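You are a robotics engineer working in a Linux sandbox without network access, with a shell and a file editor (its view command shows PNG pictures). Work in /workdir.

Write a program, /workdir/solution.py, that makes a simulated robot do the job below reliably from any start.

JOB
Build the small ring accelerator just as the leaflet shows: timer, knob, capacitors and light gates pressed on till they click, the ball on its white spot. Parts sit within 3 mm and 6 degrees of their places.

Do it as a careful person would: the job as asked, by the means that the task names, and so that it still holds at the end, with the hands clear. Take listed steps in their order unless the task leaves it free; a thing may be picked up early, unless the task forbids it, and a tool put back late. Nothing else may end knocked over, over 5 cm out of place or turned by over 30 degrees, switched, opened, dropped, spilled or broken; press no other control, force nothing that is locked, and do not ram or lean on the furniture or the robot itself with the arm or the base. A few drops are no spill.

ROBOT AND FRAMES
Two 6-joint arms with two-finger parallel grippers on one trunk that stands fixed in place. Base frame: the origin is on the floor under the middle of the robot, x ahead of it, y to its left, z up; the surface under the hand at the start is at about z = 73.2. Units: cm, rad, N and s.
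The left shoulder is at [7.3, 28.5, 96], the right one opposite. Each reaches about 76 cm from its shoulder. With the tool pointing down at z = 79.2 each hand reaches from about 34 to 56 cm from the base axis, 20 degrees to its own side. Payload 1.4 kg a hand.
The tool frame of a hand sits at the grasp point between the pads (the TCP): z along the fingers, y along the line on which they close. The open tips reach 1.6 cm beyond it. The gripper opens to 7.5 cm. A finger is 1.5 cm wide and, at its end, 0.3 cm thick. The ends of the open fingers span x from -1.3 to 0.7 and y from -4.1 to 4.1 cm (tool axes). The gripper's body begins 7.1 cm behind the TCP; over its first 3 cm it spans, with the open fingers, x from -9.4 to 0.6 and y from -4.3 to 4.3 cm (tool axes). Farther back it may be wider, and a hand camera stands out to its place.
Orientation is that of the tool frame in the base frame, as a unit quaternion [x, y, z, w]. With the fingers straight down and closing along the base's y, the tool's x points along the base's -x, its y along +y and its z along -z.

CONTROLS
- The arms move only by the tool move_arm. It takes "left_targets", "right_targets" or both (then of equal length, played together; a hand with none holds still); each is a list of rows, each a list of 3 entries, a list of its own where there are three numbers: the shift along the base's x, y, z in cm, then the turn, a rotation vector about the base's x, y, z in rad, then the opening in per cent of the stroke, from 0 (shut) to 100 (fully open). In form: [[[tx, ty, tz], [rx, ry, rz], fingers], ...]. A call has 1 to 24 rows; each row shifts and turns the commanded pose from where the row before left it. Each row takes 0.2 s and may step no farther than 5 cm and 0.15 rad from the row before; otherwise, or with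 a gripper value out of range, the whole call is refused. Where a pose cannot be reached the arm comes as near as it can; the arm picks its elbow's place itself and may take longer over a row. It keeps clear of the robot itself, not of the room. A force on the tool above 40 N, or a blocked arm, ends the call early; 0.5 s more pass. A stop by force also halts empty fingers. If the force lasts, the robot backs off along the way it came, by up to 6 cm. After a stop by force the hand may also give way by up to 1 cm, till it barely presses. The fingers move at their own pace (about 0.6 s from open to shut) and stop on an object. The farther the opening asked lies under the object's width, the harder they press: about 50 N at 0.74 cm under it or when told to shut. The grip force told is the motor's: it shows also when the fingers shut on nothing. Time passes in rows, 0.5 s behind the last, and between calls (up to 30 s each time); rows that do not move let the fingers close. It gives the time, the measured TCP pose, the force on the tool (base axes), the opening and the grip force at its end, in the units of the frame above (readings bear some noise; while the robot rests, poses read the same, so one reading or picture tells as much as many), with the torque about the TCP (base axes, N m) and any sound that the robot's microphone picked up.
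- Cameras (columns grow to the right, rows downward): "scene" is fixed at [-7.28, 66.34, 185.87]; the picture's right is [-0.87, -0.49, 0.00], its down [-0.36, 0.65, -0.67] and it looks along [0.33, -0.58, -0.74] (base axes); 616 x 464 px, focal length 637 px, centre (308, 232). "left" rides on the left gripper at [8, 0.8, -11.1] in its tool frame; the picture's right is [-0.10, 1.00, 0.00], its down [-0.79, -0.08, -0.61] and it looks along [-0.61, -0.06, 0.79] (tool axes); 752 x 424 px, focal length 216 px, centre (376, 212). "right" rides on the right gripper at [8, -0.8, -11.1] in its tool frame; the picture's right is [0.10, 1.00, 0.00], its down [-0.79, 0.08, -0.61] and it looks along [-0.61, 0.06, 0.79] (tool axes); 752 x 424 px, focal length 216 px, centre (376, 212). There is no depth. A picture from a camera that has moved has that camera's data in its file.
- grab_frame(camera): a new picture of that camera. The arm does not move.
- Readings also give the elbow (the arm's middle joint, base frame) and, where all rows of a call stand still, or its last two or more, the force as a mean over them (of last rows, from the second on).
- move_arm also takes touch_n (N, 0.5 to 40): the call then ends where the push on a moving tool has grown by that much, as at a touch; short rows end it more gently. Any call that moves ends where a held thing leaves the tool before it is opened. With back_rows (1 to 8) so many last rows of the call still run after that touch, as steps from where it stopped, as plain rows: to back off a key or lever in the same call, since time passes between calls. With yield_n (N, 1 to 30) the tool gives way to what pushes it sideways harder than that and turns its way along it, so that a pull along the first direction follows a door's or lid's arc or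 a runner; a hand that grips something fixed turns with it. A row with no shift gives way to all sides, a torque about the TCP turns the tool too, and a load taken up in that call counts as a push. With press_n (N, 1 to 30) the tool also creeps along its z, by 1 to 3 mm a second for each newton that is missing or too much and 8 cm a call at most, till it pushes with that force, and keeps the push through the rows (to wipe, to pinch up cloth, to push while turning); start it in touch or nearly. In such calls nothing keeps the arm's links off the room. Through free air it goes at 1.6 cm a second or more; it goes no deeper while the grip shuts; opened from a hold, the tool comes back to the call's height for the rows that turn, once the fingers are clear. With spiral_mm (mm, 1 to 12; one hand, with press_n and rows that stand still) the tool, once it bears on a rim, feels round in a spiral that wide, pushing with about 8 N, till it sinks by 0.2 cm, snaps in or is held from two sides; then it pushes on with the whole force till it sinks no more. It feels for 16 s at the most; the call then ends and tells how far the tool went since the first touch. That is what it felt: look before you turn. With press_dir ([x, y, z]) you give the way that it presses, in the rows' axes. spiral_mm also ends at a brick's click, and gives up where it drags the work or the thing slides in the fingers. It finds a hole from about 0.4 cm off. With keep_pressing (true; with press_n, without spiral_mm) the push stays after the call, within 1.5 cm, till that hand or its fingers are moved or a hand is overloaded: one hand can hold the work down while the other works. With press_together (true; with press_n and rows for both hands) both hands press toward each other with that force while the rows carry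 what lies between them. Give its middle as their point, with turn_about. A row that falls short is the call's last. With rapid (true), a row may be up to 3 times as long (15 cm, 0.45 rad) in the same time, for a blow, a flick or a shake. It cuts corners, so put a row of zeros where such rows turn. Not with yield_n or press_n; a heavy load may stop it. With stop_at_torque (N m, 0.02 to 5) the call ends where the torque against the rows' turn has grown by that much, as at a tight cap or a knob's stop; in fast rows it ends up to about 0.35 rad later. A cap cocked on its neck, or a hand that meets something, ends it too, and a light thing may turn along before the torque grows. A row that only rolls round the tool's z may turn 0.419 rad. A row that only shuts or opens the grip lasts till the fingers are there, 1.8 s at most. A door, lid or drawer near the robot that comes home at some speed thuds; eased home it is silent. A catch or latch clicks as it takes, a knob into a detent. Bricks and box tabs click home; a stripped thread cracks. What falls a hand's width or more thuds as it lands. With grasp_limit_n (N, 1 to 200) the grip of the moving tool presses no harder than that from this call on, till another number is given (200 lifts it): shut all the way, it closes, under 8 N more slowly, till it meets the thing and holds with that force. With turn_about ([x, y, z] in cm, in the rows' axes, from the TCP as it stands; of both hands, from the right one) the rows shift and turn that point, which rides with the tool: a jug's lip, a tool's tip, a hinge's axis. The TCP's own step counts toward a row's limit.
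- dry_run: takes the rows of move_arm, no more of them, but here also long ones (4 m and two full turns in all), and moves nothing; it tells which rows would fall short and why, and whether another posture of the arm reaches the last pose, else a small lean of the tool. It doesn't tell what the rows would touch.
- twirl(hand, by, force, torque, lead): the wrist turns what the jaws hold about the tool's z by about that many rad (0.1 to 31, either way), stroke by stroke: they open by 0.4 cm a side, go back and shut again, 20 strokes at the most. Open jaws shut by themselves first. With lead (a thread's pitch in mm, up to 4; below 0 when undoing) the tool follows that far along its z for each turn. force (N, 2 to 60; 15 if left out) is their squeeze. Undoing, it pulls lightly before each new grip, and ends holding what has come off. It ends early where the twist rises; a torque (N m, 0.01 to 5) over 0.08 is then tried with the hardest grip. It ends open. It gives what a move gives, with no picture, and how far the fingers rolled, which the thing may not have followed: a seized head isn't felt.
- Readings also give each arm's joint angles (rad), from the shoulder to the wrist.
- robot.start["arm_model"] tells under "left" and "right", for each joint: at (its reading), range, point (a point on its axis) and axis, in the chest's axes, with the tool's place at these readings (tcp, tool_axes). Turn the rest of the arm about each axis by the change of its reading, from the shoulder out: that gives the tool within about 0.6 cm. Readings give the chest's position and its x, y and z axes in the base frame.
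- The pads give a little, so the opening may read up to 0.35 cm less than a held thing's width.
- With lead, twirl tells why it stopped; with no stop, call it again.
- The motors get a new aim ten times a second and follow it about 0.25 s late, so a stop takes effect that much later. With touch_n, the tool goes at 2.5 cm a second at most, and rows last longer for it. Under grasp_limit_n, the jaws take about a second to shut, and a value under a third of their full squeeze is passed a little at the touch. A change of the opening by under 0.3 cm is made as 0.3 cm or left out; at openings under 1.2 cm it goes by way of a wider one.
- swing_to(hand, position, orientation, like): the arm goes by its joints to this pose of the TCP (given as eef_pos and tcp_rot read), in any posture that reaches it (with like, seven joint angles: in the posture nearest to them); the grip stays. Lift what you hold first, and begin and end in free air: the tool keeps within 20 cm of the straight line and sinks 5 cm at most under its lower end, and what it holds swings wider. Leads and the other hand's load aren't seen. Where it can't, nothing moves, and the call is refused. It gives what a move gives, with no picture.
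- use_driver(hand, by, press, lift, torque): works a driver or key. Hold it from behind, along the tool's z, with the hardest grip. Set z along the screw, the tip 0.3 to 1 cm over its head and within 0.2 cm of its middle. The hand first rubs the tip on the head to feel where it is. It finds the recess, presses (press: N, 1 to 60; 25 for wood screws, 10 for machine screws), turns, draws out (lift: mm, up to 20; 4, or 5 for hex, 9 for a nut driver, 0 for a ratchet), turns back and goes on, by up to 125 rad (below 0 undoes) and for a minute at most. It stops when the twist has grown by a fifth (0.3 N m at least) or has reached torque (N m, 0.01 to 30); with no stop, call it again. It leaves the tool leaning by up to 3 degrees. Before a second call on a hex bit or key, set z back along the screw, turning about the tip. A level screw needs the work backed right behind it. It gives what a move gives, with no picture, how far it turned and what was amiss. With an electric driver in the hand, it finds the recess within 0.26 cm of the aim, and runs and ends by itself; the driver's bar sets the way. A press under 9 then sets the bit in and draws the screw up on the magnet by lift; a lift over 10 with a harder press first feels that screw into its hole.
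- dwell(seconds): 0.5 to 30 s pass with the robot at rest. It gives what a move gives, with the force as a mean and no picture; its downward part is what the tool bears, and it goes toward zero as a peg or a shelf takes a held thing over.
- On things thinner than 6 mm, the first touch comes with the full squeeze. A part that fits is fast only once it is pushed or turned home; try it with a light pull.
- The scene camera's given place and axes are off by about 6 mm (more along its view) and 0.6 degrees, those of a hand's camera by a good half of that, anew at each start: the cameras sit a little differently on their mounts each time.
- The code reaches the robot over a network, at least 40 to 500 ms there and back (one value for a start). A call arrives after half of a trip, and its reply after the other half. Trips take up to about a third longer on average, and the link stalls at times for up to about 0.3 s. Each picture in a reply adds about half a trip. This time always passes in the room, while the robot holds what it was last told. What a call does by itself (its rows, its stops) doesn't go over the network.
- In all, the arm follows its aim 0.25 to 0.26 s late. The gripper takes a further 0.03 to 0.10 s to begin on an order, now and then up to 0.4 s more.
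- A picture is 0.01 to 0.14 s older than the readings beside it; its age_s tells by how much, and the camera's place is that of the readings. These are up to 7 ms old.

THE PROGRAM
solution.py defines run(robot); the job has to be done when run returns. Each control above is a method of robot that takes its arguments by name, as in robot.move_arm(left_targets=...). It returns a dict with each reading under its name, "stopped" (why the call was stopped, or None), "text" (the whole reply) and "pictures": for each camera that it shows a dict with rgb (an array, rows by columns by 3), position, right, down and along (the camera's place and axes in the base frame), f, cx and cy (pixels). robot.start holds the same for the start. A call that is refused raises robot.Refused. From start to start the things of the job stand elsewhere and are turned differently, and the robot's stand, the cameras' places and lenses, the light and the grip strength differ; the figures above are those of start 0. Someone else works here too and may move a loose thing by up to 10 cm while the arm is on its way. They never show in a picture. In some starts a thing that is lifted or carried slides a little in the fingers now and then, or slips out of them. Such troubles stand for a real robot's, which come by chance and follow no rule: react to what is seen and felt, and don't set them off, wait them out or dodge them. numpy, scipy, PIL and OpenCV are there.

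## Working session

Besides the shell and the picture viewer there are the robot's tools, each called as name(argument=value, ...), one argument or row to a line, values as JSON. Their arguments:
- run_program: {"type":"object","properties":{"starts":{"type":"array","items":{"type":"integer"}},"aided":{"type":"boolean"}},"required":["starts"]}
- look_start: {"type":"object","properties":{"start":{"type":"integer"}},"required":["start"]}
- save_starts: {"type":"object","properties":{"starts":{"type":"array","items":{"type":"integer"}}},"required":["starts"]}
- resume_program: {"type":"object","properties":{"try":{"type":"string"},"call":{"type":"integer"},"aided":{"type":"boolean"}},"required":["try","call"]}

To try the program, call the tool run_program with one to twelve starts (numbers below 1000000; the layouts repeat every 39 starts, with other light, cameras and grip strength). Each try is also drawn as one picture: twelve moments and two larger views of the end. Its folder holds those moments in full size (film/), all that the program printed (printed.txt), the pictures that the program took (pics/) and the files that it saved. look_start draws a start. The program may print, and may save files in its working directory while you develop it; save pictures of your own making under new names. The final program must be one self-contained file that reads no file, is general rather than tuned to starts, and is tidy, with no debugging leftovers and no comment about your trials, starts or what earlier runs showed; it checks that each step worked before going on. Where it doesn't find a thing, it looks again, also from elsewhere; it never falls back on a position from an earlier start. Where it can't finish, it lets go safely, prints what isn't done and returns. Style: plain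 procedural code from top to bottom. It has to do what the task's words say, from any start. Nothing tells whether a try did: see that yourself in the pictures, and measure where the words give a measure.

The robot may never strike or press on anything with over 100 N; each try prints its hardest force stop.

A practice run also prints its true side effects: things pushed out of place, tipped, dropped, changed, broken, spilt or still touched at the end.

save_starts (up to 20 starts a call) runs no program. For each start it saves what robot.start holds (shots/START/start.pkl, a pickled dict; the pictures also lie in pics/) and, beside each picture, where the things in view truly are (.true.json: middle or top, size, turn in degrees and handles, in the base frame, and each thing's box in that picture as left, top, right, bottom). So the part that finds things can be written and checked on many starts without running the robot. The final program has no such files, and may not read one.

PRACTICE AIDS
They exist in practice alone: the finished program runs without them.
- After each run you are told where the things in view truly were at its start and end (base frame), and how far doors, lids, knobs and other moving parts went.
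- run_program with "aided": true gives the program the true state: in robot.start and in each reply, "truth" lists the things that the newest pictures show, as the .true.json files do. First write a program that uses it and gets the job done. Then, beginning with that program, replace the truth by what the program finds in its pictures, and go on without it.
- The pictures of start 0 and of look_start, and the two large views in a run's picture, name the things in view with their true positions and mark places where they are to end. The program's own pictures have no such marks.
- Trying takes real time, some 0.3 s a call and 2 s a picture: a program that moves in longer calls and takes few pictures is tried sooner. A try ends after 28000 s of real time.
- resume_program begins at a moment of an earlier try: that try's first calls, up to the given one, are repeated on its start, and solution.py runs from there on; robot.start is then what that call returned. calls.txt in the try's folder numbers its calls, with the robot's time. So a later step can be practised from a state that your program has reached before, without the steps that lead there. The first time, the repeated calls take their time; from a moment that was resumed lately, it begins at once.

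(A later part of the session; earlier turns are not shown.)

```bash
cd /workdir; cat dev/ps.py; cat dev/n.sh; cat dev/s.py; grep -a "p9[2-6]\]" runs/033_start4/notes.txt | cut -c1-200 | head -60
```

```text
# ps.py run start first count [step] [crop] : sheet of the program's own pictures
import sys,glob,cv2,json,numpy as np
d=f'/workdir/runs/{int(sys.argv[1]):03d}_start{sys.argv[2]}/pics'
fs=sorted(glob.glob(d+'/*.png'),key=lambda f:int(f.split('/')[-1].split('_')[0]))
num=lambda f:int(f.split('/')[-1].split('_')[0])
if ',' in sys.argv[3]: fs=[f for f in fs if num(f) in map(int,sys.argv[3].strip(',').split(','))]
else: fs=[f for f in fs if num(f)>=int(sys.argv[3])][::int(sys.argv[5]) if len(sys.argv)>5 else 1][:int(sys.argv[4])]
ims=[]; n=3 if len(fs)>4 else 2
for f in fs:
    im=cv2.imread(f)[::-1,::-1].copy(); j=json.load(open(f[:-3]+'json'))
    if n==3: im=cv2.resize(im,None,fx=.66,fy=.66,interpolation=cv2.INTER_AREA)
    cv2.putText(im,f"{num(f)} {np.round(j['position']).astype(int)}",(4,16),0,.5,(0,255,255),1); ims.append(im)
while len(ims)%n: ims.append(ims[0]*0)
cv2.imwrite('/workdir/v/a.png',np.vstack([np.hstack(ims[i:i+n]) for i in range(0,len(ims),n)]))
#!/bin/bash
# n.sh run start [from-call [to-call]] : notes without the noise
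cd /workdir/runs/$(printf %03d $1)_start$2
awk -v a=${3:-0} -v b=${4:-99999} '{c=$2; sub(/^c/,"",c); if ($1 !~ /^\[/ || (c+0>=a && c+0<=b)) print}' notes.txt | grep -v -e "head pan" -e '\] seen' -e '\] learn' -e CHECKPOINT | sed -E 's/^\[[0-9]+s /[/; s/ +/ /g; s/\[ /[/g; s/(\.[0-9])[0-9]+/\1/g' | cut -c1-170
# s.py run start pattern [pattern...] : sheet of overlays; pattern = pic[:tag]
import sys,glob,cv2,numpy as np
d=f'/workdir/runs/{int(sys.argv[1]):03d}_start{sys.argv[2]}/show'; ims=[]; size=330
for p in sys.argv[3:]:
    n,_,t=p.partition(':'); fs=sorted(glob.glob(f'{d}/{int(n):03d}_*{t}*.jpg'))
    for f in fs[-1:]:
        im=cv2.imread(f); k=size/max(im.shape[:2]); im=cv2.resize(im,None,fx=k,fy=k,interpolation=cv2.INTER_AREA)
        ims.append(np.pad(im,((0,size-im.shape[0]),(0,size-im.shape[1]),(0,0))))
n=min(4,len(ims))
while len(ims)%n: ims.append(ims[0]*0)
cv2.imwrite('/workdir/v/a.png',np.vstack([np.hstack(ims[i:i+n]) for i in range(0,len(ims),n)]))
[1295s c505 p92]    refit 0.93 0.7 [-1.11  0.8   0.32  0.08  0.41  0.06] free -0.16 [-1.27  0.91  0.04  0.07  0.58  0.09]
[1299s c506 p92]   shut 3.31 56.7 [ 2.02  0.22  0.93  0.5   0.04 -0.07]
[1305s c507 p92] SLID dropped track curve [ 44.43 -21.22  82.47] board [-2.52  3.91  8.27]
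[1306s c508 p92] TROUBLE dropped
[1309s c510 p92] CHECKPOINT 510
[1325s c514 p94] seen track curve [40.7  -6.19 74.27] 0.79 0.76
[1325s c514 p94] found track curve [40.7  -6.19 74.27] 0.76
[1325s c514 p94] MOVE track curve right [40.7  -6.19 74.27] 3.2 1.0 to [ 45.75 -34.44  74.2 ] True 4.15 [ 0.2  -0.38 -0.9 ]
[1330s c516 p95] learn right mat 0.99 105 chi 6.0 [ 40.43 -24.42   0.  ]
[1331s c516 p95]   recheck track curve True 0.18 0.23 [ 15.01 -10.07  11.6   16.    -8.64   1.63]
[1331s c516 p95] TROUBLE the part is not where it was
[1334s c518 p95] CHECKPOINT 518
```

```bash
cd /workdir; cat src/7_act.py src/8_run.py
```

```text
# ---------------------------------------------------------------- keeping track of the parts

BY_SIZE = [BLUE_COIL, ORANGE_COIL, TIMER, CAPACITOR, CURVE, CLIP, DISC, GATE, KNOB, BALL]


def gather(views):
    for view, part in itertools.product(views, lost_parts()):
        if part.kind is BALL and BALL.name in world.upset and not loose(ORANGE_COIL):
            search_track(view, part)
    for kind in BY_SIZE:
        collect(views, kind)
    for part, view in itertools.product(world.parts, views):
        if part.kind is CAPACITOR and part.pose is not None and part.top_known < 1:
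            note_print(view, part)


def seek(kinds, spots):
    """Looks at one spot after another, each from its direction, while parts of these kinds are lost."""
    for x, y, direction in spots:
        if not any(part.kind in kinds for part in lost_parts()):
            return
        with suppress(Trouble):
            gather([look_at(np.array([x, y, MAT_TOP + 1]), 22, direction)])


def seek_nearby():
    """Looks for parts that have just been lost, round where they were last."""
    for part in lost_parts():
        if part.last is not None:
            seek([part.kind], [(*part.last[:2], direction) for direction in ((0, 0, -1), (0, 0.6, -1), (0, -0.6, -1))])
            part.last = None


def seek_everywhere(kinds):
    front, back, right, left = world.mat
    ys = sorted(np.linspace(right + 10, left - 6, 6), key=lambda y: -y if kinds[0] in (CURVE, CLIP) else y)
    seek(kinds, [(x, y, direction) for direction in ((0.2, 0, -1), (0.3, 0.6, -1), (0.3, -0.6, -1))
                 for side in (ys[:3], ys[3:]) for x in (back + 3, front + 7, (front + back) / 2) for y in side])


def survey():
    """Finds the board, calibrates both arms on it, and finds the mat, the fixtures and the parts."""
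    find_board()
    views = []
    for arm in world.arms[::-1]:
        views += calibrate(arm, 7)
    x, y, _ = world.state[BOARD.slot]
    for arm in world.arms:
        for ahead, aside in ((-7, 26), (13, 26), (13, 44), (-7, 44)):
            with suppress(Trouble):
                views.insert(0, look_at(np.array([x + ahead, y - arm.side * aside, MAT_TOP]), 26, arms=[arm]))
                track_board(views[0])
    for view in views:
        view.pose = camera_at(view.arm, view.q)
    world.mat = find_mat(views)
    world.leaflet, world.spools = find_fixtures(views)
    world.fixed = fixed_relief()
    world.parts = [Record(kind=kind, pose=None, last=None, place=None, blame=0, stops=0, failures=0, misses=0,
                          doubted=[], vain_pushes=[]) for kind in BY_SIZE for _ in kind.places or [None]]
    gather(views)
    for kinds in ([CURVE, CLIP], [kind for kind in STEPS if kind not in (CURVE, CLIP)]):
        seek_everywhere(kinds)


def laid_down(kind, T):
    """The resting pose nearest to T."""
    rests = [rest @ twin for rest in kind.rests for twin in kind.twins if twin[2, 2] > 0.999]
    rest = max(rests, key=lambda rest: rest[2, :3] @ T[2, :3])
    R, (x, y, _) = T @ inverse(rest), middle_of(kind, T)
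    return shift(x, y, ground_height(x, y)) @ turn("z", np.arctan2(R[1, 0] - R[0, 1], R[0, 0] + R[1, 1])) @ rest


def lose(part, T):
    part.last, part.pose = middle_of(part.kind, T), None


def recheck(view, part, thorough):
    """Fits a loose part afresh near where it was; if thorough, in whichever way it may lie there."""
    kind, back = part.kind, inverse(view.pose)
    middle = middle_of(kind, back @ part.pose)
    evidence, screens = setting(view, part, back @ part.pose)
    T, reach = laid_down(kind, part.pose), int(view.focal / middle[2]) + 1
    starts = [slid(view, kind, T, likeness(view, kind, back @ T, evidence, reach)[1]), part.pose]
    fit = max((fit_resting(view, kind, start, evidence, screens) for start in starts[:1 + thorough]), key=lambda f: f.merit)
    if thorough:
        other = search_part(view, kind, evidence, project(view, middle), reach, screens, fit.match < 0.62 or kind.name in world.upset)
        if other and other.merit > fit.merit + 0.02:
            return other
    return fit


def update(part, fit):
    """Takes over a new fit, keeping what is known of a capacitor's top."""
    along = part.pose[:3, 2] @ fit.pose[:3, 2]
    part.pose, part.doubt = fit.pose, fit.doubt
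    if part.kind is CAPACITOR and along < -0.8:
        swap_ends(part)
    elif along < 0.8:
        part.top_known = 0.0
    if overturned(part):
        world.upset.add(part.kind.name)


def in_track(part):
    return part.kind is BALL and part.pose[2, 3] > BOARD_TOP + 2


def review(view, target):
    """Brings the target and its neighbours up to date; those that are not there count as lost."""
    if in_track(target) and search_track(view, target) is not None:
        return
    track_mat(view, screens_of(view, surroundings(view)))
    centre = middle_of(target.kind, target.pose)
    near = [part for part in world.parts if part.pose is not None and norm(middle_of(part.kind, part.pose) - centre) < 16]
    for part in sorted(near, key=lambda part: part is target):
        if part is target or shows(view, middle_of(part.kind, part.pose)):
            fit = recheck(view, part, part is target)
            note("  recheck", part.kind.name, part is target, fit.match, fit.score, stride(part.pose, fit.pose) * [10, 10, 10, 57, 57, 57])
            if part is target: show("hover", view, part.kind.shape, Record(pose=inverse(view.pose) @ fit.pose, score=fit.match))
            if fit.match > (max(0.58 - 0.03 * part.failures, 0.43) if part is target else 0.72) and fit.score > 0.42:
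                update(part, fit)
            elif part is target or fit.match < 0.2:
                lose(part, part.pose)
    gather([view])


def find_top(part):
    """Looks at the ends of a capacitor till it is clear which one bears the print."""
    for side in (1, -1, 1, -1):
        if part.pose is not None and part.top_known < 0.3:
            review(look_at(middle_of(part.kind, part.pose), 17, side * part.pose[:3, 2] + [0, 0, -0.9]), part)


# ---------------------------------------------------------------- taking and setting down

def holds(arm, width):
    return abs(arm.opening - width + 0.1) < 0.55


def height_over(arm, T):
    return tool_now(arm)[2, 3] - T[2, 3]


def above(arm, T, height):
    """The pose so far above T, or as far as the arm can go."""
    poses = shift(z=height * np.array([1, 0.75, 0.5, 0.35])) @ T
    return poses[(slack(joints_for(arm, poses)) > 0.02).argmax()]


def approach(move):
    """Looks at the part from above its grasp, and makes sure that the planned move still suits."""
    arm, part, before = move.arm, move.part, move.part.pose
    withdraw(arm)
    arm.grip = min(move.width + move.play, STROKE)
    travel(arm, above(arm, part.pose @ move.grasp @ move.skew, 5))
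    review(snap(arm), part)
    if part.pose is None:
        raise Trouble("the part is not where it was")
    twin = min(part.kind.twins, key=lambda twin: norm(gap(before, part.pose @ twin)[3:]))
    part.pose, part.doubt = part.pose @ twin, restated(part.doubt, inverse(twin))
    T = part.pose @ move.grasp @ move.skew
    room = headroom(widened(relief(part), 0.2), carry(T, hand_cloud(arm, arm.grip)))
    if norm(gap(before, part.pose) * [1, 1, 1, 6, 6, 6]) > 2 or room < 0.02 or slack(joints_for(arm, T)) < -0.05:
        raise Trouble("the grasp does not suit the part as it lies")


def look_between(arm, part):
    """Brings the part's pose up to date by a picture from its grasp, and gives the covariance."""
    view = snap(arm)
    seen = inverse(view.pose) @ part.pose
    fit = refit(view, part, seen, part.doubt + spread(0.05, 0.3 * DEG), resting_doubt(part.kind, part.pose, 0.4), [seen])
    show("grasp", view, part.kind.shape, fit)
    if fit.match < 0.35 and fit.score < 0.4 or fit.score < 0.2:
        if part.failures < 3:
            raise Trouble("the part does not show between the fingers")
        # Other parts may hide it from so low down; then it is left to the fingers to tell.
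        return part.doubt + spread(0.15, 2 * DEG)
    part.pose = view.pose @ fit.pose
    return fit.doubt


def straddle(arm, part, grasp):
    """Brings the open fingers from above to the grasp, and gives the covariance of the part's pose."""
    T = part.pose @ grasp
    if lower(arm, T, 0, 0.8):
        ease(arm, arm.free_lag)
        if height_over(arm, T) > 0.35:
            raise Trouble("the fingers have met something")
    settle(arm, T, 2, 0.2, 2)
    doubt = look_between(arm, part)
    settle(arm, part.pose @ grasp, 2, 0.24, 4, 0.9)
    if part.kind is BALL:
        # In the track, the tips reach the ball's middle only when they touch the walls.
        lower(arm, part.pose @ grasp, -0.7, 0.3)
        ease(arm, arm.free_lag)
    return doubt


def straddle_ball(arm, ball, grasp):
    """Sets the fingertips down on either side of the ball, and gives the covariance of its pose.

    A picture hardly tells how far off the ball lies; the height at which the tips meet the ground does.
    """
    sight_line, errors = (ball.pose - camera_at(arm, arm.q))[:3, 3], []
    for depth in (0.33, 0.28, 0.22, 0.15):
        T = ball.pose @ pose((0, 0, 0), grasp[:3, :3]) @ shift(-0.05, 0, 0.4 - FINGER_TIP)
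        if not lower(arm, T, 0.6, 0.8):
            settle(arm, shift(z=height_over(arm, T)) @ T, 1, 0.15, 3)
            lower(arm, T, -1.6, 0.3)
        ease(arm, arm.free_lag)
        hand = hand_cloud(arm, arm.opening)
        error = min(z - ground_height(x, y) for x, y, z in carry(tool_now(arm), hand[hand[:, 2] > 1]))
        if abs(error) < 0.7:
            errors.append(error)
        height = ground_height(*ball.pose[:2, 3]) + BALL_RADIUS + np.mean(errors or [0])
        ball.pose = shift(*sight_line * (height - ball.pose[2, 3]) / sight_line[2]) @ ball.pose
        doubt = look_between(arm, ball)
        x, y, z = (inverse(tool_now(arm)) @ ball.pose)[:3, 3]
        note("SLID touch", error, x, y, FINGER_TIP - z, arm.force)
        if abs(x + 0.15) < 0.8 - depth and abs(y) < 0.35 and z < FINGER_TIP - depth:
            return doubt
        rise(arm, 0.7)
    raise Trouble("the fingertips do not get round the ball")


def take(move):
    """Grips the part and notes how it sits in the hand."""
    arm, part, grasp = move.arm, move.part, move.grasp @ move.skew
    T = part.pose @ grasp
    settle(arm, shift(z=height_over(arm, T)) @ T, 2, 0.4, 2)
    doubt = (straddle_ball if part.kind is BALL and not in_track(part) else straddle)(arm, part, grasp)
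    set_grip(arm, 0, grasp_limit_n=part.kind.squeeze)
    note("  shut", arm.opening, world.reply[arm.name + "_finger_force"], gap(grasp, inverse(part.pose) @ tool_now(arm)) * [10, 10, 10, 57, 57, 57])
    if not holds(arm, move.width):
        set_grip(arm, move.width + move.play)
        raise Trouble("the fingers have not shut on the part")
    # The pads centre the part between them and turn it to lie flat on them.
    offset = gap(move.grasp, inverse(part.pose) @ tool_now(arm)) * [1, 0, 1, 0, 1, 0]
    arm.in_hand = arm.usual_hold = inverse(move.grasp @ nudge(offset))
    seating = spread((0.04, 0.06, 0.04), np.array([1.2, 1.2, 2.2]) * DEG) * (1 + 30 * (move.play > PLAY["take"]))
    arm.hold_doubt = doubt + restated(seating, move.grasp @ shift(z=1))
    arm.load, arm.width, arm.origin, part.pose = part, move.width, part.pose, None


def leave_shelf(arm):
    """Brings a part that has lain under the robot's shelf out from there."""
    x, y, _ = carry(tool_now(arm) @ arm.in_hand, arm.load.kind.shape.points).T
    depth = SHELF_EDGE + 2 - x[abs(y) < SHELF_HALF + 2].min(initial=np.inf)
    if depth > 0:
        T = shift(z=3.8) @ tool_now(arm)
        glide(arm, T)
        glide(arm, shift(x=depth) @ T)


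def swung_fit(view, fit):
    """A clearly better fit of the part in the hand, swung far round between the pads, if there is one."""
    arm, kind = view.arm, view.arm.load.kind
    pads = inverse(calibration(arm)[1]) @ shift(z=0.8)
    evidence, screens = setting(view, arm.load, fit.pose, 0.5)
    poses = [pads @ shift(x, 0, z) @ turn("y", angle * DEG) @ shift(z=-0.8) @ arm.usual_hold
             for angle in range(-90, 91, 15) for x in (-0.7, 0, 0.7) for z in (-0.7, 0, 0.7)]
    for T in sorted(poses, key=lambda T: -likeness(view, kind, T, evidence, 3)[0])[:6]:
        doubt = restated(spread((0.4, 0.04, 0.4), np.array([1.5, 10, 1.5]) * DEG), inverse(T) @ pads)
        other = fit_part(view, kind, T, doubt, evidence, screens)
        if other.match > 0.6 and other.merit > fit.merit + (0 if fit.match > 0.6 else 0.25):
            fit, other.shifted = other, True
    return fit


def study_load(view):
    """Fits the part in the hand, allowing for it having slid the way its weight pulls, now or when it was lifted."""
    arm, hold = view.arm, view.arm.usual_hold
    if not holds(arm, arm.width):
        raise Trouble("the part has left the fingers")
    mount, pads = calibration(arm)[1], shift(z=1)
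    downs = np.c_[[-arm.origin[2, :3], -(tool_now(arm) @ hold)[2, :3]], np.zeros((2, 3))]
    tight = arm.hold_doubt + 0.1 ** 2 * downs.T @ downs
    swing = restated(spread((0.1, 0.04, 0.1), np.array([1.5, 6, 1.5]) * DEG), inverse(hold) @ pads)
    wide = arm.hold_doubt + 0.4 ** 2 * downs.T @ downs + swing
    starts = [inverse(mount) @ pads @ turn("y", angle * DEG) @ inverse(pads) @ hold @ nudge(slide * downs.mean(0))
              for angle in (0, -9, 9) for slide in (0, 0.3, 0.6)]
    fit = refit(view, arm.load, starts[0], tight, wide, starts)
    if fit.match < 0.5 and arm.load.kind is not BALL:
        fit = swung_fit(view, fit)
    show("hand", view, arm.load.kind.shape, fit)
    arm.in_hand = mount @ fit.pose
    if fit.shifted:
        note("  SLID", gap(hold, arm.in_hand) * [10, 10, 10, 57, 57, 57])
        arm.usual_hold, arm.hold_doubt = arm.in_hand, 2 * fit.doubt


def tool_for(arm, end):
    """The tool pose that brings the part in the hand to a pose close by."""
    T = end @ inverse(arm.in_hand)
    if norm(gap(tool_now(arm), T)[3:]) > 20 * DEG:
        raise Trouble("the part has turned in the fingers")
    return T


def let_go(arm):
    """Opens the fingers as wide as there is room for, and draws them up."""
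    part, T, heights = arm.load, tool_now(arm), widened(relief(), 0.2)
    plays = [play for play in (1.8, 1.3, 0.9) if headroom(heights, carry(T, hand_cloud(arm, arm.width + play))) > 0]
    set_grip(arm, arm.width + max(plays, default=PLAY["place"]))
    part.pose, arm.load = T @ arm.in_hand, None
    withdraw(arm, 4)


def set_down(arm, end):
    """Sets the part in the hand down on the table."""
    part = arm.load
    travel(arm, above(arm, end @ inverse(arm.in_hand), 2.5))
    view = snap(arm)
    track_mat(view, screens_of(view, surroundings(view)))
    study_load(view)
    T = tool_for(arm, end)
    if headroom(relief(), carry(T, hand_cloud(arm, arm.opening))) < -0.35:
        raise Trouble("the hand would come down before the part")
    if not lower(arm, T, 0.6, 0.8):
        settle(arm, shift(z=0.6) @ T, 5, 0.25, 3)
        lower(arm, T, -0.8, 0.3, 0.15)
    ease(arm, arm.free_lag)
    note("  set down", stride(tool_now(arm), T) * [10, 10, 10, 57, 57, 57])
    if tool_now(arm)[2, 3] > T[2, 3] + 0.95:
        raise Trouble("something lies under the part")
    let_go(arm)
    part.pose = laid_down(part.kind, part.pose)
    part.stops += 1


def push(part):
    """Pushes a part that no grasp suits a little way along the table with the tips of the shut fingers."""
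    kind, middle = part.kind, middle_of(part.kind, part.pose)
    plan = None if kind is BALL else plan_push(part)
    if plan is None:
        review(look_at(middle, 17), part)
        raise Trouble("no grasp suits the part")
    arm, T, way = plan
    note("MOVE drag", kind.name, arm.name, middle, way, T[:3, 2], T[:3, 0], carry(T, [(0, 0, FINGER_TIP)])[0] - middle)
    withdraw(arm)
    set_grip(arm, 0)
    travel(arm, above(arm, T, 3))
    review(snap(arm), part)
    if part.pose is None or norm(middle_of(kind, part.pose) - middle) > 1.5:
        return
    T = shift(*middle_of(kind, part.pose) - middle) @ T
    settle(arm, shift(z=height_over(arm, T)) @ T, 1, 0.2, 3)
    on_top = carry(T, [(0, 0, FINGER_TIP)])[0, 2] > middle[2]
    lower(arm, T, -0.7 if on_top else -0.3, 0.5)
    T, first = pose(np.r_[T[:2, 3], tool_now(arm)[2, 3]], T[:3, :3]), lag(arm)
    for share in np.linspace(0.25, 1, 4):
        if glide(arm, shift(*share * way) @ T) or norm((lag(arm) - first)[:3]) > 2.5:
            break
        note("  dragged", stride(T, tool_now(arm)) * [10, 10, 10, 57, 57, 57], arm.force)
    ease(arm, arm.free_lag)
    part.pose = shift(*0.5 * (tool_now(arm) - T)[:2, 3]) @ part.pose
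    withdraw(arm, 3)
    review(look_at(middle_of(kind, part.pose), 17), part)
    stayed = part.pose is not None and norm(middle_of(kind, part.pose) - middle) < 1.2
    part.vain_pushes = part.vain_pushes + [way] if stayed else []


def recover(arm):
    """After trouble, leaves the hand empty and clear of the work."""
    wait(0.5)
    part = arm.load
    for choose in (stop_for_load, lambda arm: arm.origin):
        try:
            if arm.load is not None and holds(arm, arm.width):
                set_down(arm, choose(arm))
        except Trouble as trouble:
            note("TROUBLE in recovery", trouble)
    if arm.load is not None:
        T = tool_now(arm)
        if holds(arm, arm.width):
            glide(arm, shift(z=MAT_TOP - T[2, 3]) @ T, touch_n=8)
            set_grip(arm, arm.width + PLAY["take"])
        world.upset.add(part.kind.name)
        lose(part, T @ arm.in_hand)
        arm.load = None
    if not arm.parked:
        withdraw(arm)


# ---------------------------------------------------------------- building

def board_in(view):
    """The board's pose as this view shows it."""
    screens = screens_of(view, surroundings(view, built=False))[2:]
    fit = track_board(view, screens)
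    if fit is None:
        unsettle(BOARD, 0.4, 1.5 * DEG)
        fit = track_board(view, screens) or search_board(view)
    if fit is None:
        world.board_lost = True
        raise Trouble("the board is not where it was")
    return view.pose @ fit.pose


def sight(move):
    """The tool pose that puts the part in the hand on its place, by a picture of both."""
    view = snap(move.arm)
    study_load(view)
    return tool_for(move.arm, board_in(view) @ move.place @ move.twin)


def learn_from_touch(arm, T):
    """Corrects the hold and the tool's goal by the height at which the part has met a rim.

    A picture is least sure along its line of sight, so that is where the error is put.
    """
    error = min(height_over(arm, T) - arm.load.kind.rims, key=abs)
    if not 0.07 < abs(error) < 0.45:
        return T
    sight_line = arm.in_hand[:3, 3] - calibration(arm)[1][:3, 3]
    change = shift(*sight_line * (error - 0.07 * np.sign(error)) / max(-T[2, :3] @ sight_line, 5))
    arm.in_hand, arm.usual_hold = change @ arm.in_hand, change @ arm.usual_hold
    return T @ inverse(change)


def feel_in(arm, T, floor, depth):
    """Circles about the goal, ever wider, with the command so far below the tool, till the part has sunk to a height."""
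    radius, goal = 0.35, T
    for _ in range(12):
        height = height_over(arm, T)
        if world.clicked or height < floor or radius > 0.85:
            return
        step = stride(tool_now(arm), goal).clip(-0.3, 0.3)
        step[2] = arm.free_lag[2] - depth - lag(arm)[2]
        circle(arm, step, radius)
        note("   circled", radius, stride(tool_now(arm), T) * [10, 10, 10, 57, 57, 57], "lag", (lag(arm) - arm.free_lag)[:3] * 10, arm.force)
        radius += 0.12
        if height - height_over(arm, T) > 0.15:
            radius, goal = 0.3, pose(tool_now(arm)[:3, 3], T[:3, :3])


def press_home(arm, T, force):
    """Pushes ever harder, keeping the tool upright, till the part clicks."""
    while not world.clicked and arm.force[2] < force and arm.free_lag[2] - lag(arm)[2] < 7 and height_over(arm, T) > -0.7:
        note("   press", stride(tool_now(arm), T) * [10, 10, 10, 57, 57, 57], "lag", (lag(arm) - arm.free_lag)[:3] * 10, arm.force)
        if send(arm, [stride(tool_now(arm), pose(tool_now(arm)[:3, 3] - [0, 0, 0.7], T[:3, :3])), np.zeros(6)]):
            break
    note("   pressed", world.clicked, stride(tool_now(arm), T) * [10, 10, 10, 57, 57, 57], arm.force)


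def draw_out(arm, T, height):
    """Lifts a part that has not gone home, shaking it loose if it jams; tells whether it has come free."""
    for radius in (0.3, 0.5, 0.5):
        if not rise(arm, max(height - height_over(arm, T), 0.3)):
            return True
        circle(arm, np.array([0, 0, 0.9, 0, 0, 0]), radius)
        ease(arm, arm.free_lag)
    return False


def insert(move):
    """Brings the part in the hand onto its place, and gives the tool's goal; the part is still held afterwards."""
    arm, kind = move.arm, move.part.kind
    size, hover, seated = 0.8 * kind.radius, kind.engage + kind.drop + 0.35, kind.drop + 0.3
    aside = shift(*move.end[:3, 0] * kind.berth)
    travel(arm, above(arm, move.end @ move.twin @ inverse(arm.in_hand), hover + 1.2))
    T = sight(move)
    settle(arm, aside @ shift(z=hover + 0.9) @ T, size, 0.25, 3)
    free = True
    for attempt, force in enumerate((26, 29, 32, 35)):
        if free and not lower(arm, aside @ T, hover + 0.2, 0.5):
            T = sight(move)
            settle(arm, aside @ shift(z=hover) @ T, size, 0.07, 6)
            if not (kind.berth and lower(arm, aside @ T, kind.engage - 0.5, 0.3)):
                lower(arm, T, -0.6, 0.3, min(kind.engage, PIN_HEIGHT) - 0.4)
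        note("  held at", stride(tool_now(arm), T) * [10, 10, 10, 57, 57, 57], world.clicked)
        if not world.clicked and seated < height_over(arm, T) < hover + 0.1:
            T = learn_from_touch(arm, T)
            # A capacitor needs a push from its socket's rim on, so a light touch does not find the socket.
            if kind is not CAPACITOR:
                feel_in(arm, T, seated, 0.35)
            elif attempt:
                feel_in(arm, T, 0.45, 1.3)
            note("  felt", stride(tool_now(arm), T) * [10, 10, 10, 57, 57, 57], world.clicked, arm.force)
        if kind.clicks and height_over(arm, T) < (hover + 0.1 if kind is CAPACITOR else max(seated, kind.engage - 0.45)):
            press_home(arm, T, force)
        sunk = height_over(arm, T) < max(seated, 0.6)
        ease(arm, arm.free_lag)
        if world.clicked if kind.clicks else sunk:
            return T
        T = sight(move)
        note("  stuck", stride(tool_now(arm), T) * [10, 10, 10, 57, 57, 57])
        free = draw_out(arm, T, hover + 0.7)
    if free:
        raise Trouble("the part does not go onto its place")


def cage_ball(arm, T):
    """Lets the ball drop into the track between the barely opened fingers, which then nudge it to the middle."""
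    settle(arm, shift(z=height_over(arm, T)) @ T, 0.5, 0.07, 6)
    for play in (0.3, -0.04, 0.3):
        set_grip(arm, arm.width + play)
        wait(0.8)
        note("  nudged", arm.opening, world.reply[arm.name + "_finger_force"])
    note("  caged", arm.opening, stride(tool_now(arm), T) * [10, 10, 10, 57, 57, 57])


def assign(part, place):
    """Counts a part as built in on a place or, without one, as loose."""
    part.pose, part.place = None, place
    built = [(other.kind.shape, other.place) for other in world.parts if other.place is not None]
    world.built = joined([(BARE_BOARD, shift())] + built)


def check_seat(view, part):
    """A part that the view does not show on its place is loose again, where it lies."""
    T = inverse(view.pose) @ board_in(view) @ part.place
    fit = refit(view, part, T, spread(0.05, 0.7 * DEG), spread(0.5, 8 * DEG), [T, T @ shift(z=0.6)])
    show("seat", view, part.kind.shape, fit)
    note("  seat", fit.match, fit.score, gap(T, fit.pose) * [10, 10, 10, 57, 57, 57])
    if fit.match < 0.4 or norm(gap(T, fit.pose) * [1, 1, 1, 3, 3, 1]) > 0.35:
        assign(part, None)
        part.pose, part.doubt = view.pose @ fit.pose, fit.doubt
        raise Trouble("the part does not sit on its place")


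def check_ball(view, ball):
    """The ball is loose again unless it shows on its spot, in this view or else in one from the side."""
    spot = ball.place
    assign(ball, None)
    lose(ball, board_pose() @ spot)
    for side in (0, 1, -1):
        found = search_track(look_at(ball.last, 17, 0.6 * side * board_pose()[:3, 1] - [0, 0, 1]) if side else view, ball)
        if found is not None and norm((found - spot)[:2, 3]) < 0.21:
            return assign(ball, spot)
        if found is not None and side:
            break
    world.upset.add(BALL.name)
    raise Trouble("the ball does not lie on its spot")


def build_in(move):
    """Puts the part in the hand on its place. A click vouches for it; all others are looked at."""
    world.clicked = False
    try:
        T = insert(move)
        if move.part.kind is BALL:
            cage_ball(move.arm, T)
    except Trouble:
        if not (move.part.kind.clicks and world.clicked):
            raise
    let_go(move.arm)
    assign(move.part, move.place)
    if move.part.kind is BALL:
        check_ball(snap(move.arm), move.part)
    elif not (move.part.kind.clicks and world.clicked):
        check_seat(snap(move.arm), move.part)


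def perform(move):
    part = move.part
    note("MOVE", part.kind.name, move.arm.name, middle_of(part.kind, part.pose), move.width, move.play, "to", move.end[:3, 3], move.place is not None, move.cost, (part.pose @ move.grasp)[:3, 2])
    part.blame = part.blame + part.failures * blame_for(move)
    approach(move)
    take(move)
    part.misses = 0
    leave_shelf(move.arm)
    if move.place is None:
        set_down(move.arm, move.end @ move.twin)
    else:
        build_in(move)
    part.blame = 0


def advance(part):
    """One move toward building a part in."""
    if part.kind.colour == "pale" and part.misses > 2:
        # Much else is pale, so what cannot be gripped may not be the part at all.
        lose(part, part.pose)
        part.misses, part.doubted = 0, part.doubted + [part.last]
        return
    part.failures += 1
    part.misses += 1
    if part.kind is CAPACITOR:
        find_top(part)
    if part.pose is None:
        return
    move = plan_move(part, free_places(part.kind))
    if move is None:
        other = in_the_way(part)
        move = other and plan_move(other, [])
    if move is None or move.play > PLAY["take"] and part.failures % 4 == 3:
        push(part)
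    else:
        perform(move)
    part.failures -= 1


def loose(kind):
    return [part for part in world.parts if part.kind is kind and part.place is None]


def build(kind):
    """Builds in all parts of a kind, taking each up afresh after trouble."""
    for _ in range(16 + 8 * len(kind.places)):
        if not loose(kind):
            return
        try:
            if world.board_lost:
                find_board()
            seek_nearby()
            found = [part for part in loose(kind) if part.pose is not None]
            if found:
                advance(min(found, key=lambda part: (part.failures, -part.stops, norm(part.pose[:2, 3] - board_pose()[:2, 3]))))
            else:
                seek_everywhere([kind])
                for part in loose(kind):
                    if part.pose is None:
                        world.upset.add(kind.name)
                        part.doubted = []
        except Trouble as trouble:
            note("TROUBLE", trouble)
            for arm in world.arms:
                recover(arm)
        if checkpoint(kind): return


# ---------------------------------------------------------------- the job

def prepare():
    """Surveys the table, and starts over if that fails."""
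    for _ in range(2):
        try:
            return survey()
        except Trouble as trouble:
            note("TROUBLE", trouble)
            for arm in world.arms:
                recover(arm)
    survey()


def finish():
    """Leaves both hands empty and clear of the work."""
    for step, arm in itertools.product((recover, park), world.arms):
        try:
            step(arm)
        except (Trouble, world.robot.Refused) as trouble:
            print(f"The {arm.name} hand may not be clear: {trouble}.")


def run(robot):
    set_up(robot)
    try:
        prepare()
        save_world()
        for kind in STEPS:
            build(kind)
            if loose(kind):
                break
    except (Trouble, robot.Refused) as trouble:
        print(f"Stopped: {trouble}.")
    finally:
        finish()
    missing = [part.kind.name for part in world.parts if part.kind.places and part.place is None]
    if missing or not world.parts:
        print("Not built in:", ", ".join(missing) or "all parts")
    else:
        print("The accelerator is built.")
```

```bash
cd /workdir; ls runs/033_start4/pics | tail -75 | grep png | tr '\n' ' '; python dev/ps.py 33 4 511,512,513,514,515,516,517,518
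```

```text
545_right.png 549_right.png 556_right.png 558_right.png 560_right.png 564_right.png 566_right.png 570_left.png 572_left.png 574_left.png 577_right.png 580_left.png 582_left.png 585_right.png 589_left.png 591_left.png 594_right.png 596_right.png 598_right.png 600_right.png 602_right.png 604_right.png 608_right.png 610_right.png 614_left.png 616_left.png 618_left.png 621_right.png 624_left.png 626_left.png 629_right.png 633_left.png 635_left.png 638_right.png 640_right.png 642_right.png 644_right.png 646_right.png 
```

View /workdir/v/a.png

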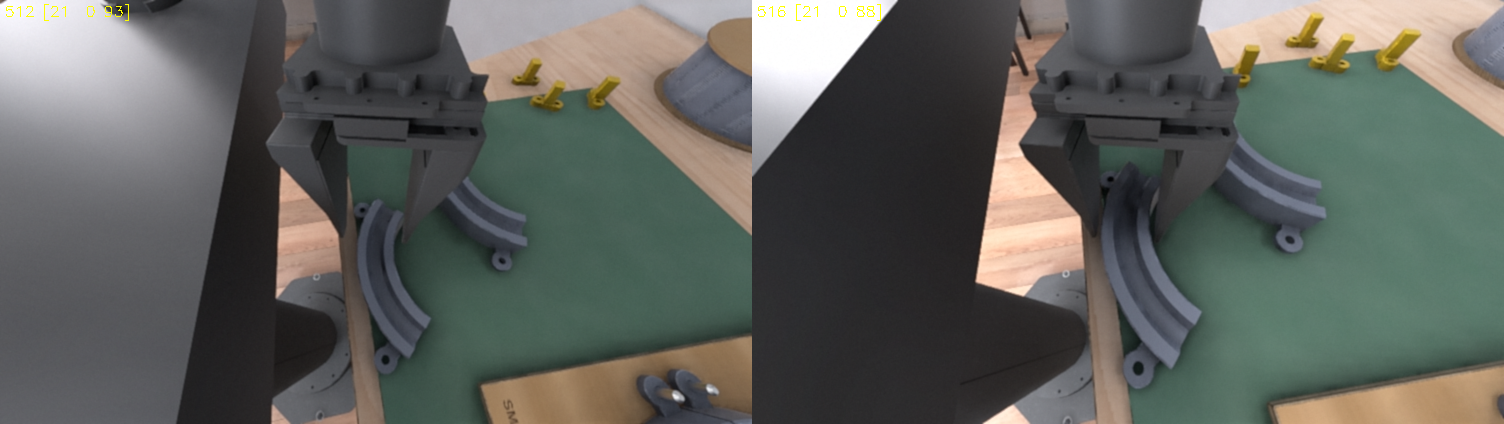

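```bash
cd /workdir; python dev/ps.py 33 4 556,558,560,564,566,570
```

```text
(no output)
```

View /workdir/v/a.png

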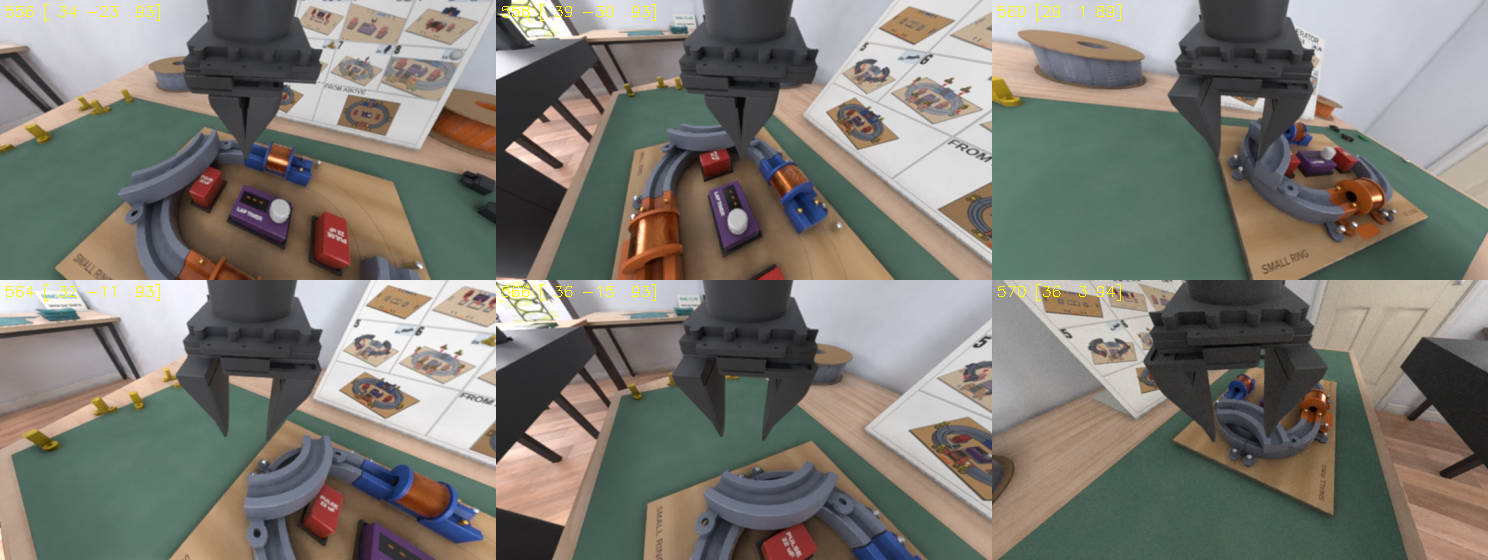

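```bash
cd /workdir; for f in runs/0[12]*_start*/notes.txt runs/030_start*/notes.txt; do n=$(grep -ac "left the tool'\|has left the fingers" $f); [ $n -gt 0 ] && echo -n "$(echo $f | sed 's/runs.//; s/.notes.txt//'):$n "; done; echo; grep -a -h -B3 -A6 "left the tool'" runs/030_start*/notes.txt | cut -c1-200 | head -40; cat src/5_move.py | sed -n 1,140p
```

```text
# ---------------------------------------------------------------- clearance
# A relief is a height map of all that the arms must keep above.

GRAIN = 0.2
RELIEF_CORNER, RELIEF_SIZE = np.array([-10.0, -115.0]), (550, 1050)
RELIEF_X, RELIEF_Y = np.meshgrid(*[c + GRAIN * (np.arange(n) + 0.5) for c, n in zip(RELIEF_CORNER, RELIEF_SIZE)], indexing="ij")
DOWN = turn("y", PI)
SHELF_EDGE, SHELF_HALF = 16.5, 45.5
ROBOT_BODY = np.select([np.hypot(RELIEF_X - 6, abs(RELIEF_Y) - 30) < 7.5, (RELIEF_X < SHELF_EDGE) & (abs(RELIEF_Y) < SHELF_HALF)],
                       [101, 86.4]).astype(np.float32)


def fixed_relief(ball=None):
    """The table, the robot's own body, and the leaflet and spools or, till they are found, the room where they may be."""
    x, y = RELIEF_X, RELIEF_Y
    if world.mat is None:
        heights = np.where(x > 52, np.minimum(80 + 2.1 * (x - 52), 103), 80)
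    else:
        heights = np.where(on_mat(x, y), MAT_TOP, MAT_TOP - MAT_THICKNESS)
        for spool in world.spools:
            heights = np.where(np.hypot(x - spool[0, 3], y - spool[1, 3]) < 10.3, MAT_TOP + 8, heights)
        back, along, _ = np.moveaxis(carry(inverse(world.leaflet), np.dstack([x, y, 0 * x])), -1, 0)
        if ball is not None:
            # A ball that has rolled against the leaflet shows how far off its foot is at least.
            back -= np.clip((inverse(world.leaflet) @ ball.pose)[0, 3] + 1.4, 0, 2)
        heights = np.where((back > -0.2) & (abs(along) < 21.8), np.minimum(MAT_TOP + 1.5 + 2.3 * back, 103), heights)
    return np.maximum(heights, ROBOT_BODY).astype(np.float32)


def top_of(planes, x, y):
    """The height of a convex solid, given by its planes, over points of the table."""
    a, b, c, d = planes.T
    level = (0.03 - d - x[..., None] * a - y[..., None] * b) / np.where(abs(c) < 1e-6, 1e-6, c)
    top, bottom = np.where(c > -1e-6, level, 1e9).min(-1), np.where(c > -1e-6, -1e9, level).max(-1)
    return np.where(top >= bottom, top - 0.03, 0)


def heights_of(shape, T, x, y):
    back = inverse(T)
    return np.max([top_of(planes @ back, x, y) for planes in shape.planes], 0)


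def raise_relief(heights, shape, T):
    back = inverse(T)
    for solid, planes in zip(shape.solids, shape.planes):
        cells = (carry(T, solid)[:, :2] - RELIEF_CORNER) / GRAIN
        area = tuple(slice(max(int(a), 0), max(int(b) + 1, 0)) for a, b in zip(cells.min(0), cells.max(0)))
        heights[area] = np.maximum(heights[area], top_of(planes @ back, RELIEF_X[area], RELIEF_Y[area]))


def relief(without=None):
    """The relief with the board and all parts that lie about, but for one."""
    heights = fixed_relief(without) if without and without.kind is BALL and without.pose is not None else world.fixed.copy()
    if world.board_known:
        raise_relief(heights, world.built, board_pose())
    for part in world.parts:
        if part is not without and part.pose is not None:
            raise_relief(heights, part.kind.shape, part.pose)
    return heights


def widened(heights, margin):
    cells = round(margin / GRAIN)
    return grown(heights, cells) if cells < 5 else cv2.dilate(heights, np.ones((2 * cells - 1,) * 2))


def headroom(heights, points):
    """How far the lowest of each set of points stays above the relief."""
    i, j = (((points[..., k] - RELIEF_CORNER[k]) / GRAIN).clip(0, RELIEF_SIZE[k] - 1).astype(np.int32) for k in (0, 1))
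    ground = np.take(heights.reshape(*heights.shape[:-2], -1), i * RELIEF_SIZE[1] + j, -1, mode="clip")
    return (points[..., 2] - ground).min(-1)


def ring_of(corners, spacing):
    """Points along a closed polygon."""
    corners = np.array(corners, float)
    return np.concatenate([np.linspace(a, b, int(norm(b - a) / spacing) + 1, endpoint=False)
                           for a, b in zip(corners, np.roll(corners, -1, 0))])


def finger_cloud():
    """Points round a finger, closest along its sloping far edge, which comes lowest when the hand leans."""
    def section(z):
        far = np.interp(-z, (-FINGER_TIP, 1.1, 3.9, 5.2), (-0.73, -2.6, -6.2, -9.6))
        thickness = np.interp(-z, -FINGER_SECTIONS[:, 0], FINGER_SECTIONS[:, 2])
        return [(0.6, 0, z), (0.6, thickness, z), (far, min(thickness, 0.3 + thickness / 2), z), (far, 0, z)]

    rings = [ring_of(section(z), 0.45 + 0.2 * (FINGER_TIP - z))
             for z in (FINGER_TIP, 1.2, 0.8, 0.3, -0.3, -1.1, -2, -3, -3.9, -5.2, -6.2)]
    return np.concatenate(rings + [np.linspace(*section(z)[2:], 3) for z in (-0.7, -1.55, -2.5, -3.45, -4.2, -4.5, -4.85)])


FINGER_CLOUD = finger_cloud()
CUBE = np.array([v for v in itertools.product((-1, 0, 1), repeat=3) if any(v)], float)
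PALM_CLOUD = np.concatenate([ring_of(rectangle(-9.5, 0.7, -4.5, 4.5, z), 2) for z in (-6.6, -10.4)]
                            + [cylinder(shift(-4.4, 0, -16), 3.8, 3)])


def hand_cloud(arm, opening):
    """Points on the fingers, the palm, the camera and its stalk, in the tool's frame."""
    finger = FINGER_CLOUD + [0, opening / 2, 0]
    camera = carry(arm.mount, 1.3 * CUBE - [0, 0, 0.5])
    return np.concatenate([finger, finger * [1, -1, 1], PALM_CLOUD, camera, np.linspace(camera.mean(0), (0, 0, -13), 5)])


def arm_cloud(arm, q):
    """Points round the wrist and the forearm."""
    elbow, pitch, yaw, _ = (frame[..., :3, 3] for frame in true_frames(arm, q))
    bowl = 5 * unit(CUBE[CUBE[:, 2] <= 0])
    return np.concatenate([middle[..., None, :] + bowl for middle in (yaw, pitch, 0.6 * pitch + 0.4 * elbow)], -2)


def travel_room(arm, q, heights):
    """The headroom of the hand, its load and the wrist at these joint readings."""
    cloud = hand_cloud(arm, arm.opening)[::2]
    if arm.load is not None:
        cloud = np.r_[cloud, carry(arm.in_hand, arm.load.kind.shape.points[::4])]
    return np.minimum(headroom(heights, carry(tool_at(arm, q), cloud)), headroom(heights, arm_cloud(arm, q)))


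# ---------------------------------------------------------------- moving

def read_arms(reply):
    world.reply = reply
    world.clicked |= any(line.startswith("heard") and ("snap" in line or "click" in line) for line in reply["text"].splitlines())
    for arm in world.arms:
        arm.q = np.delete(reply[arm.name + "_joint angles"], 2)
        arm.opening = max(reply[arm.name + "_opening"], 0.0)
        arm.force = np.array(reply[arm.name + "_ft_force"])


def tool_now(arm):
    return tool_at(arm, arm.q)


def stated_tool(arm, q):
    return arm.base @ link_frames(arm, q)[3]
```

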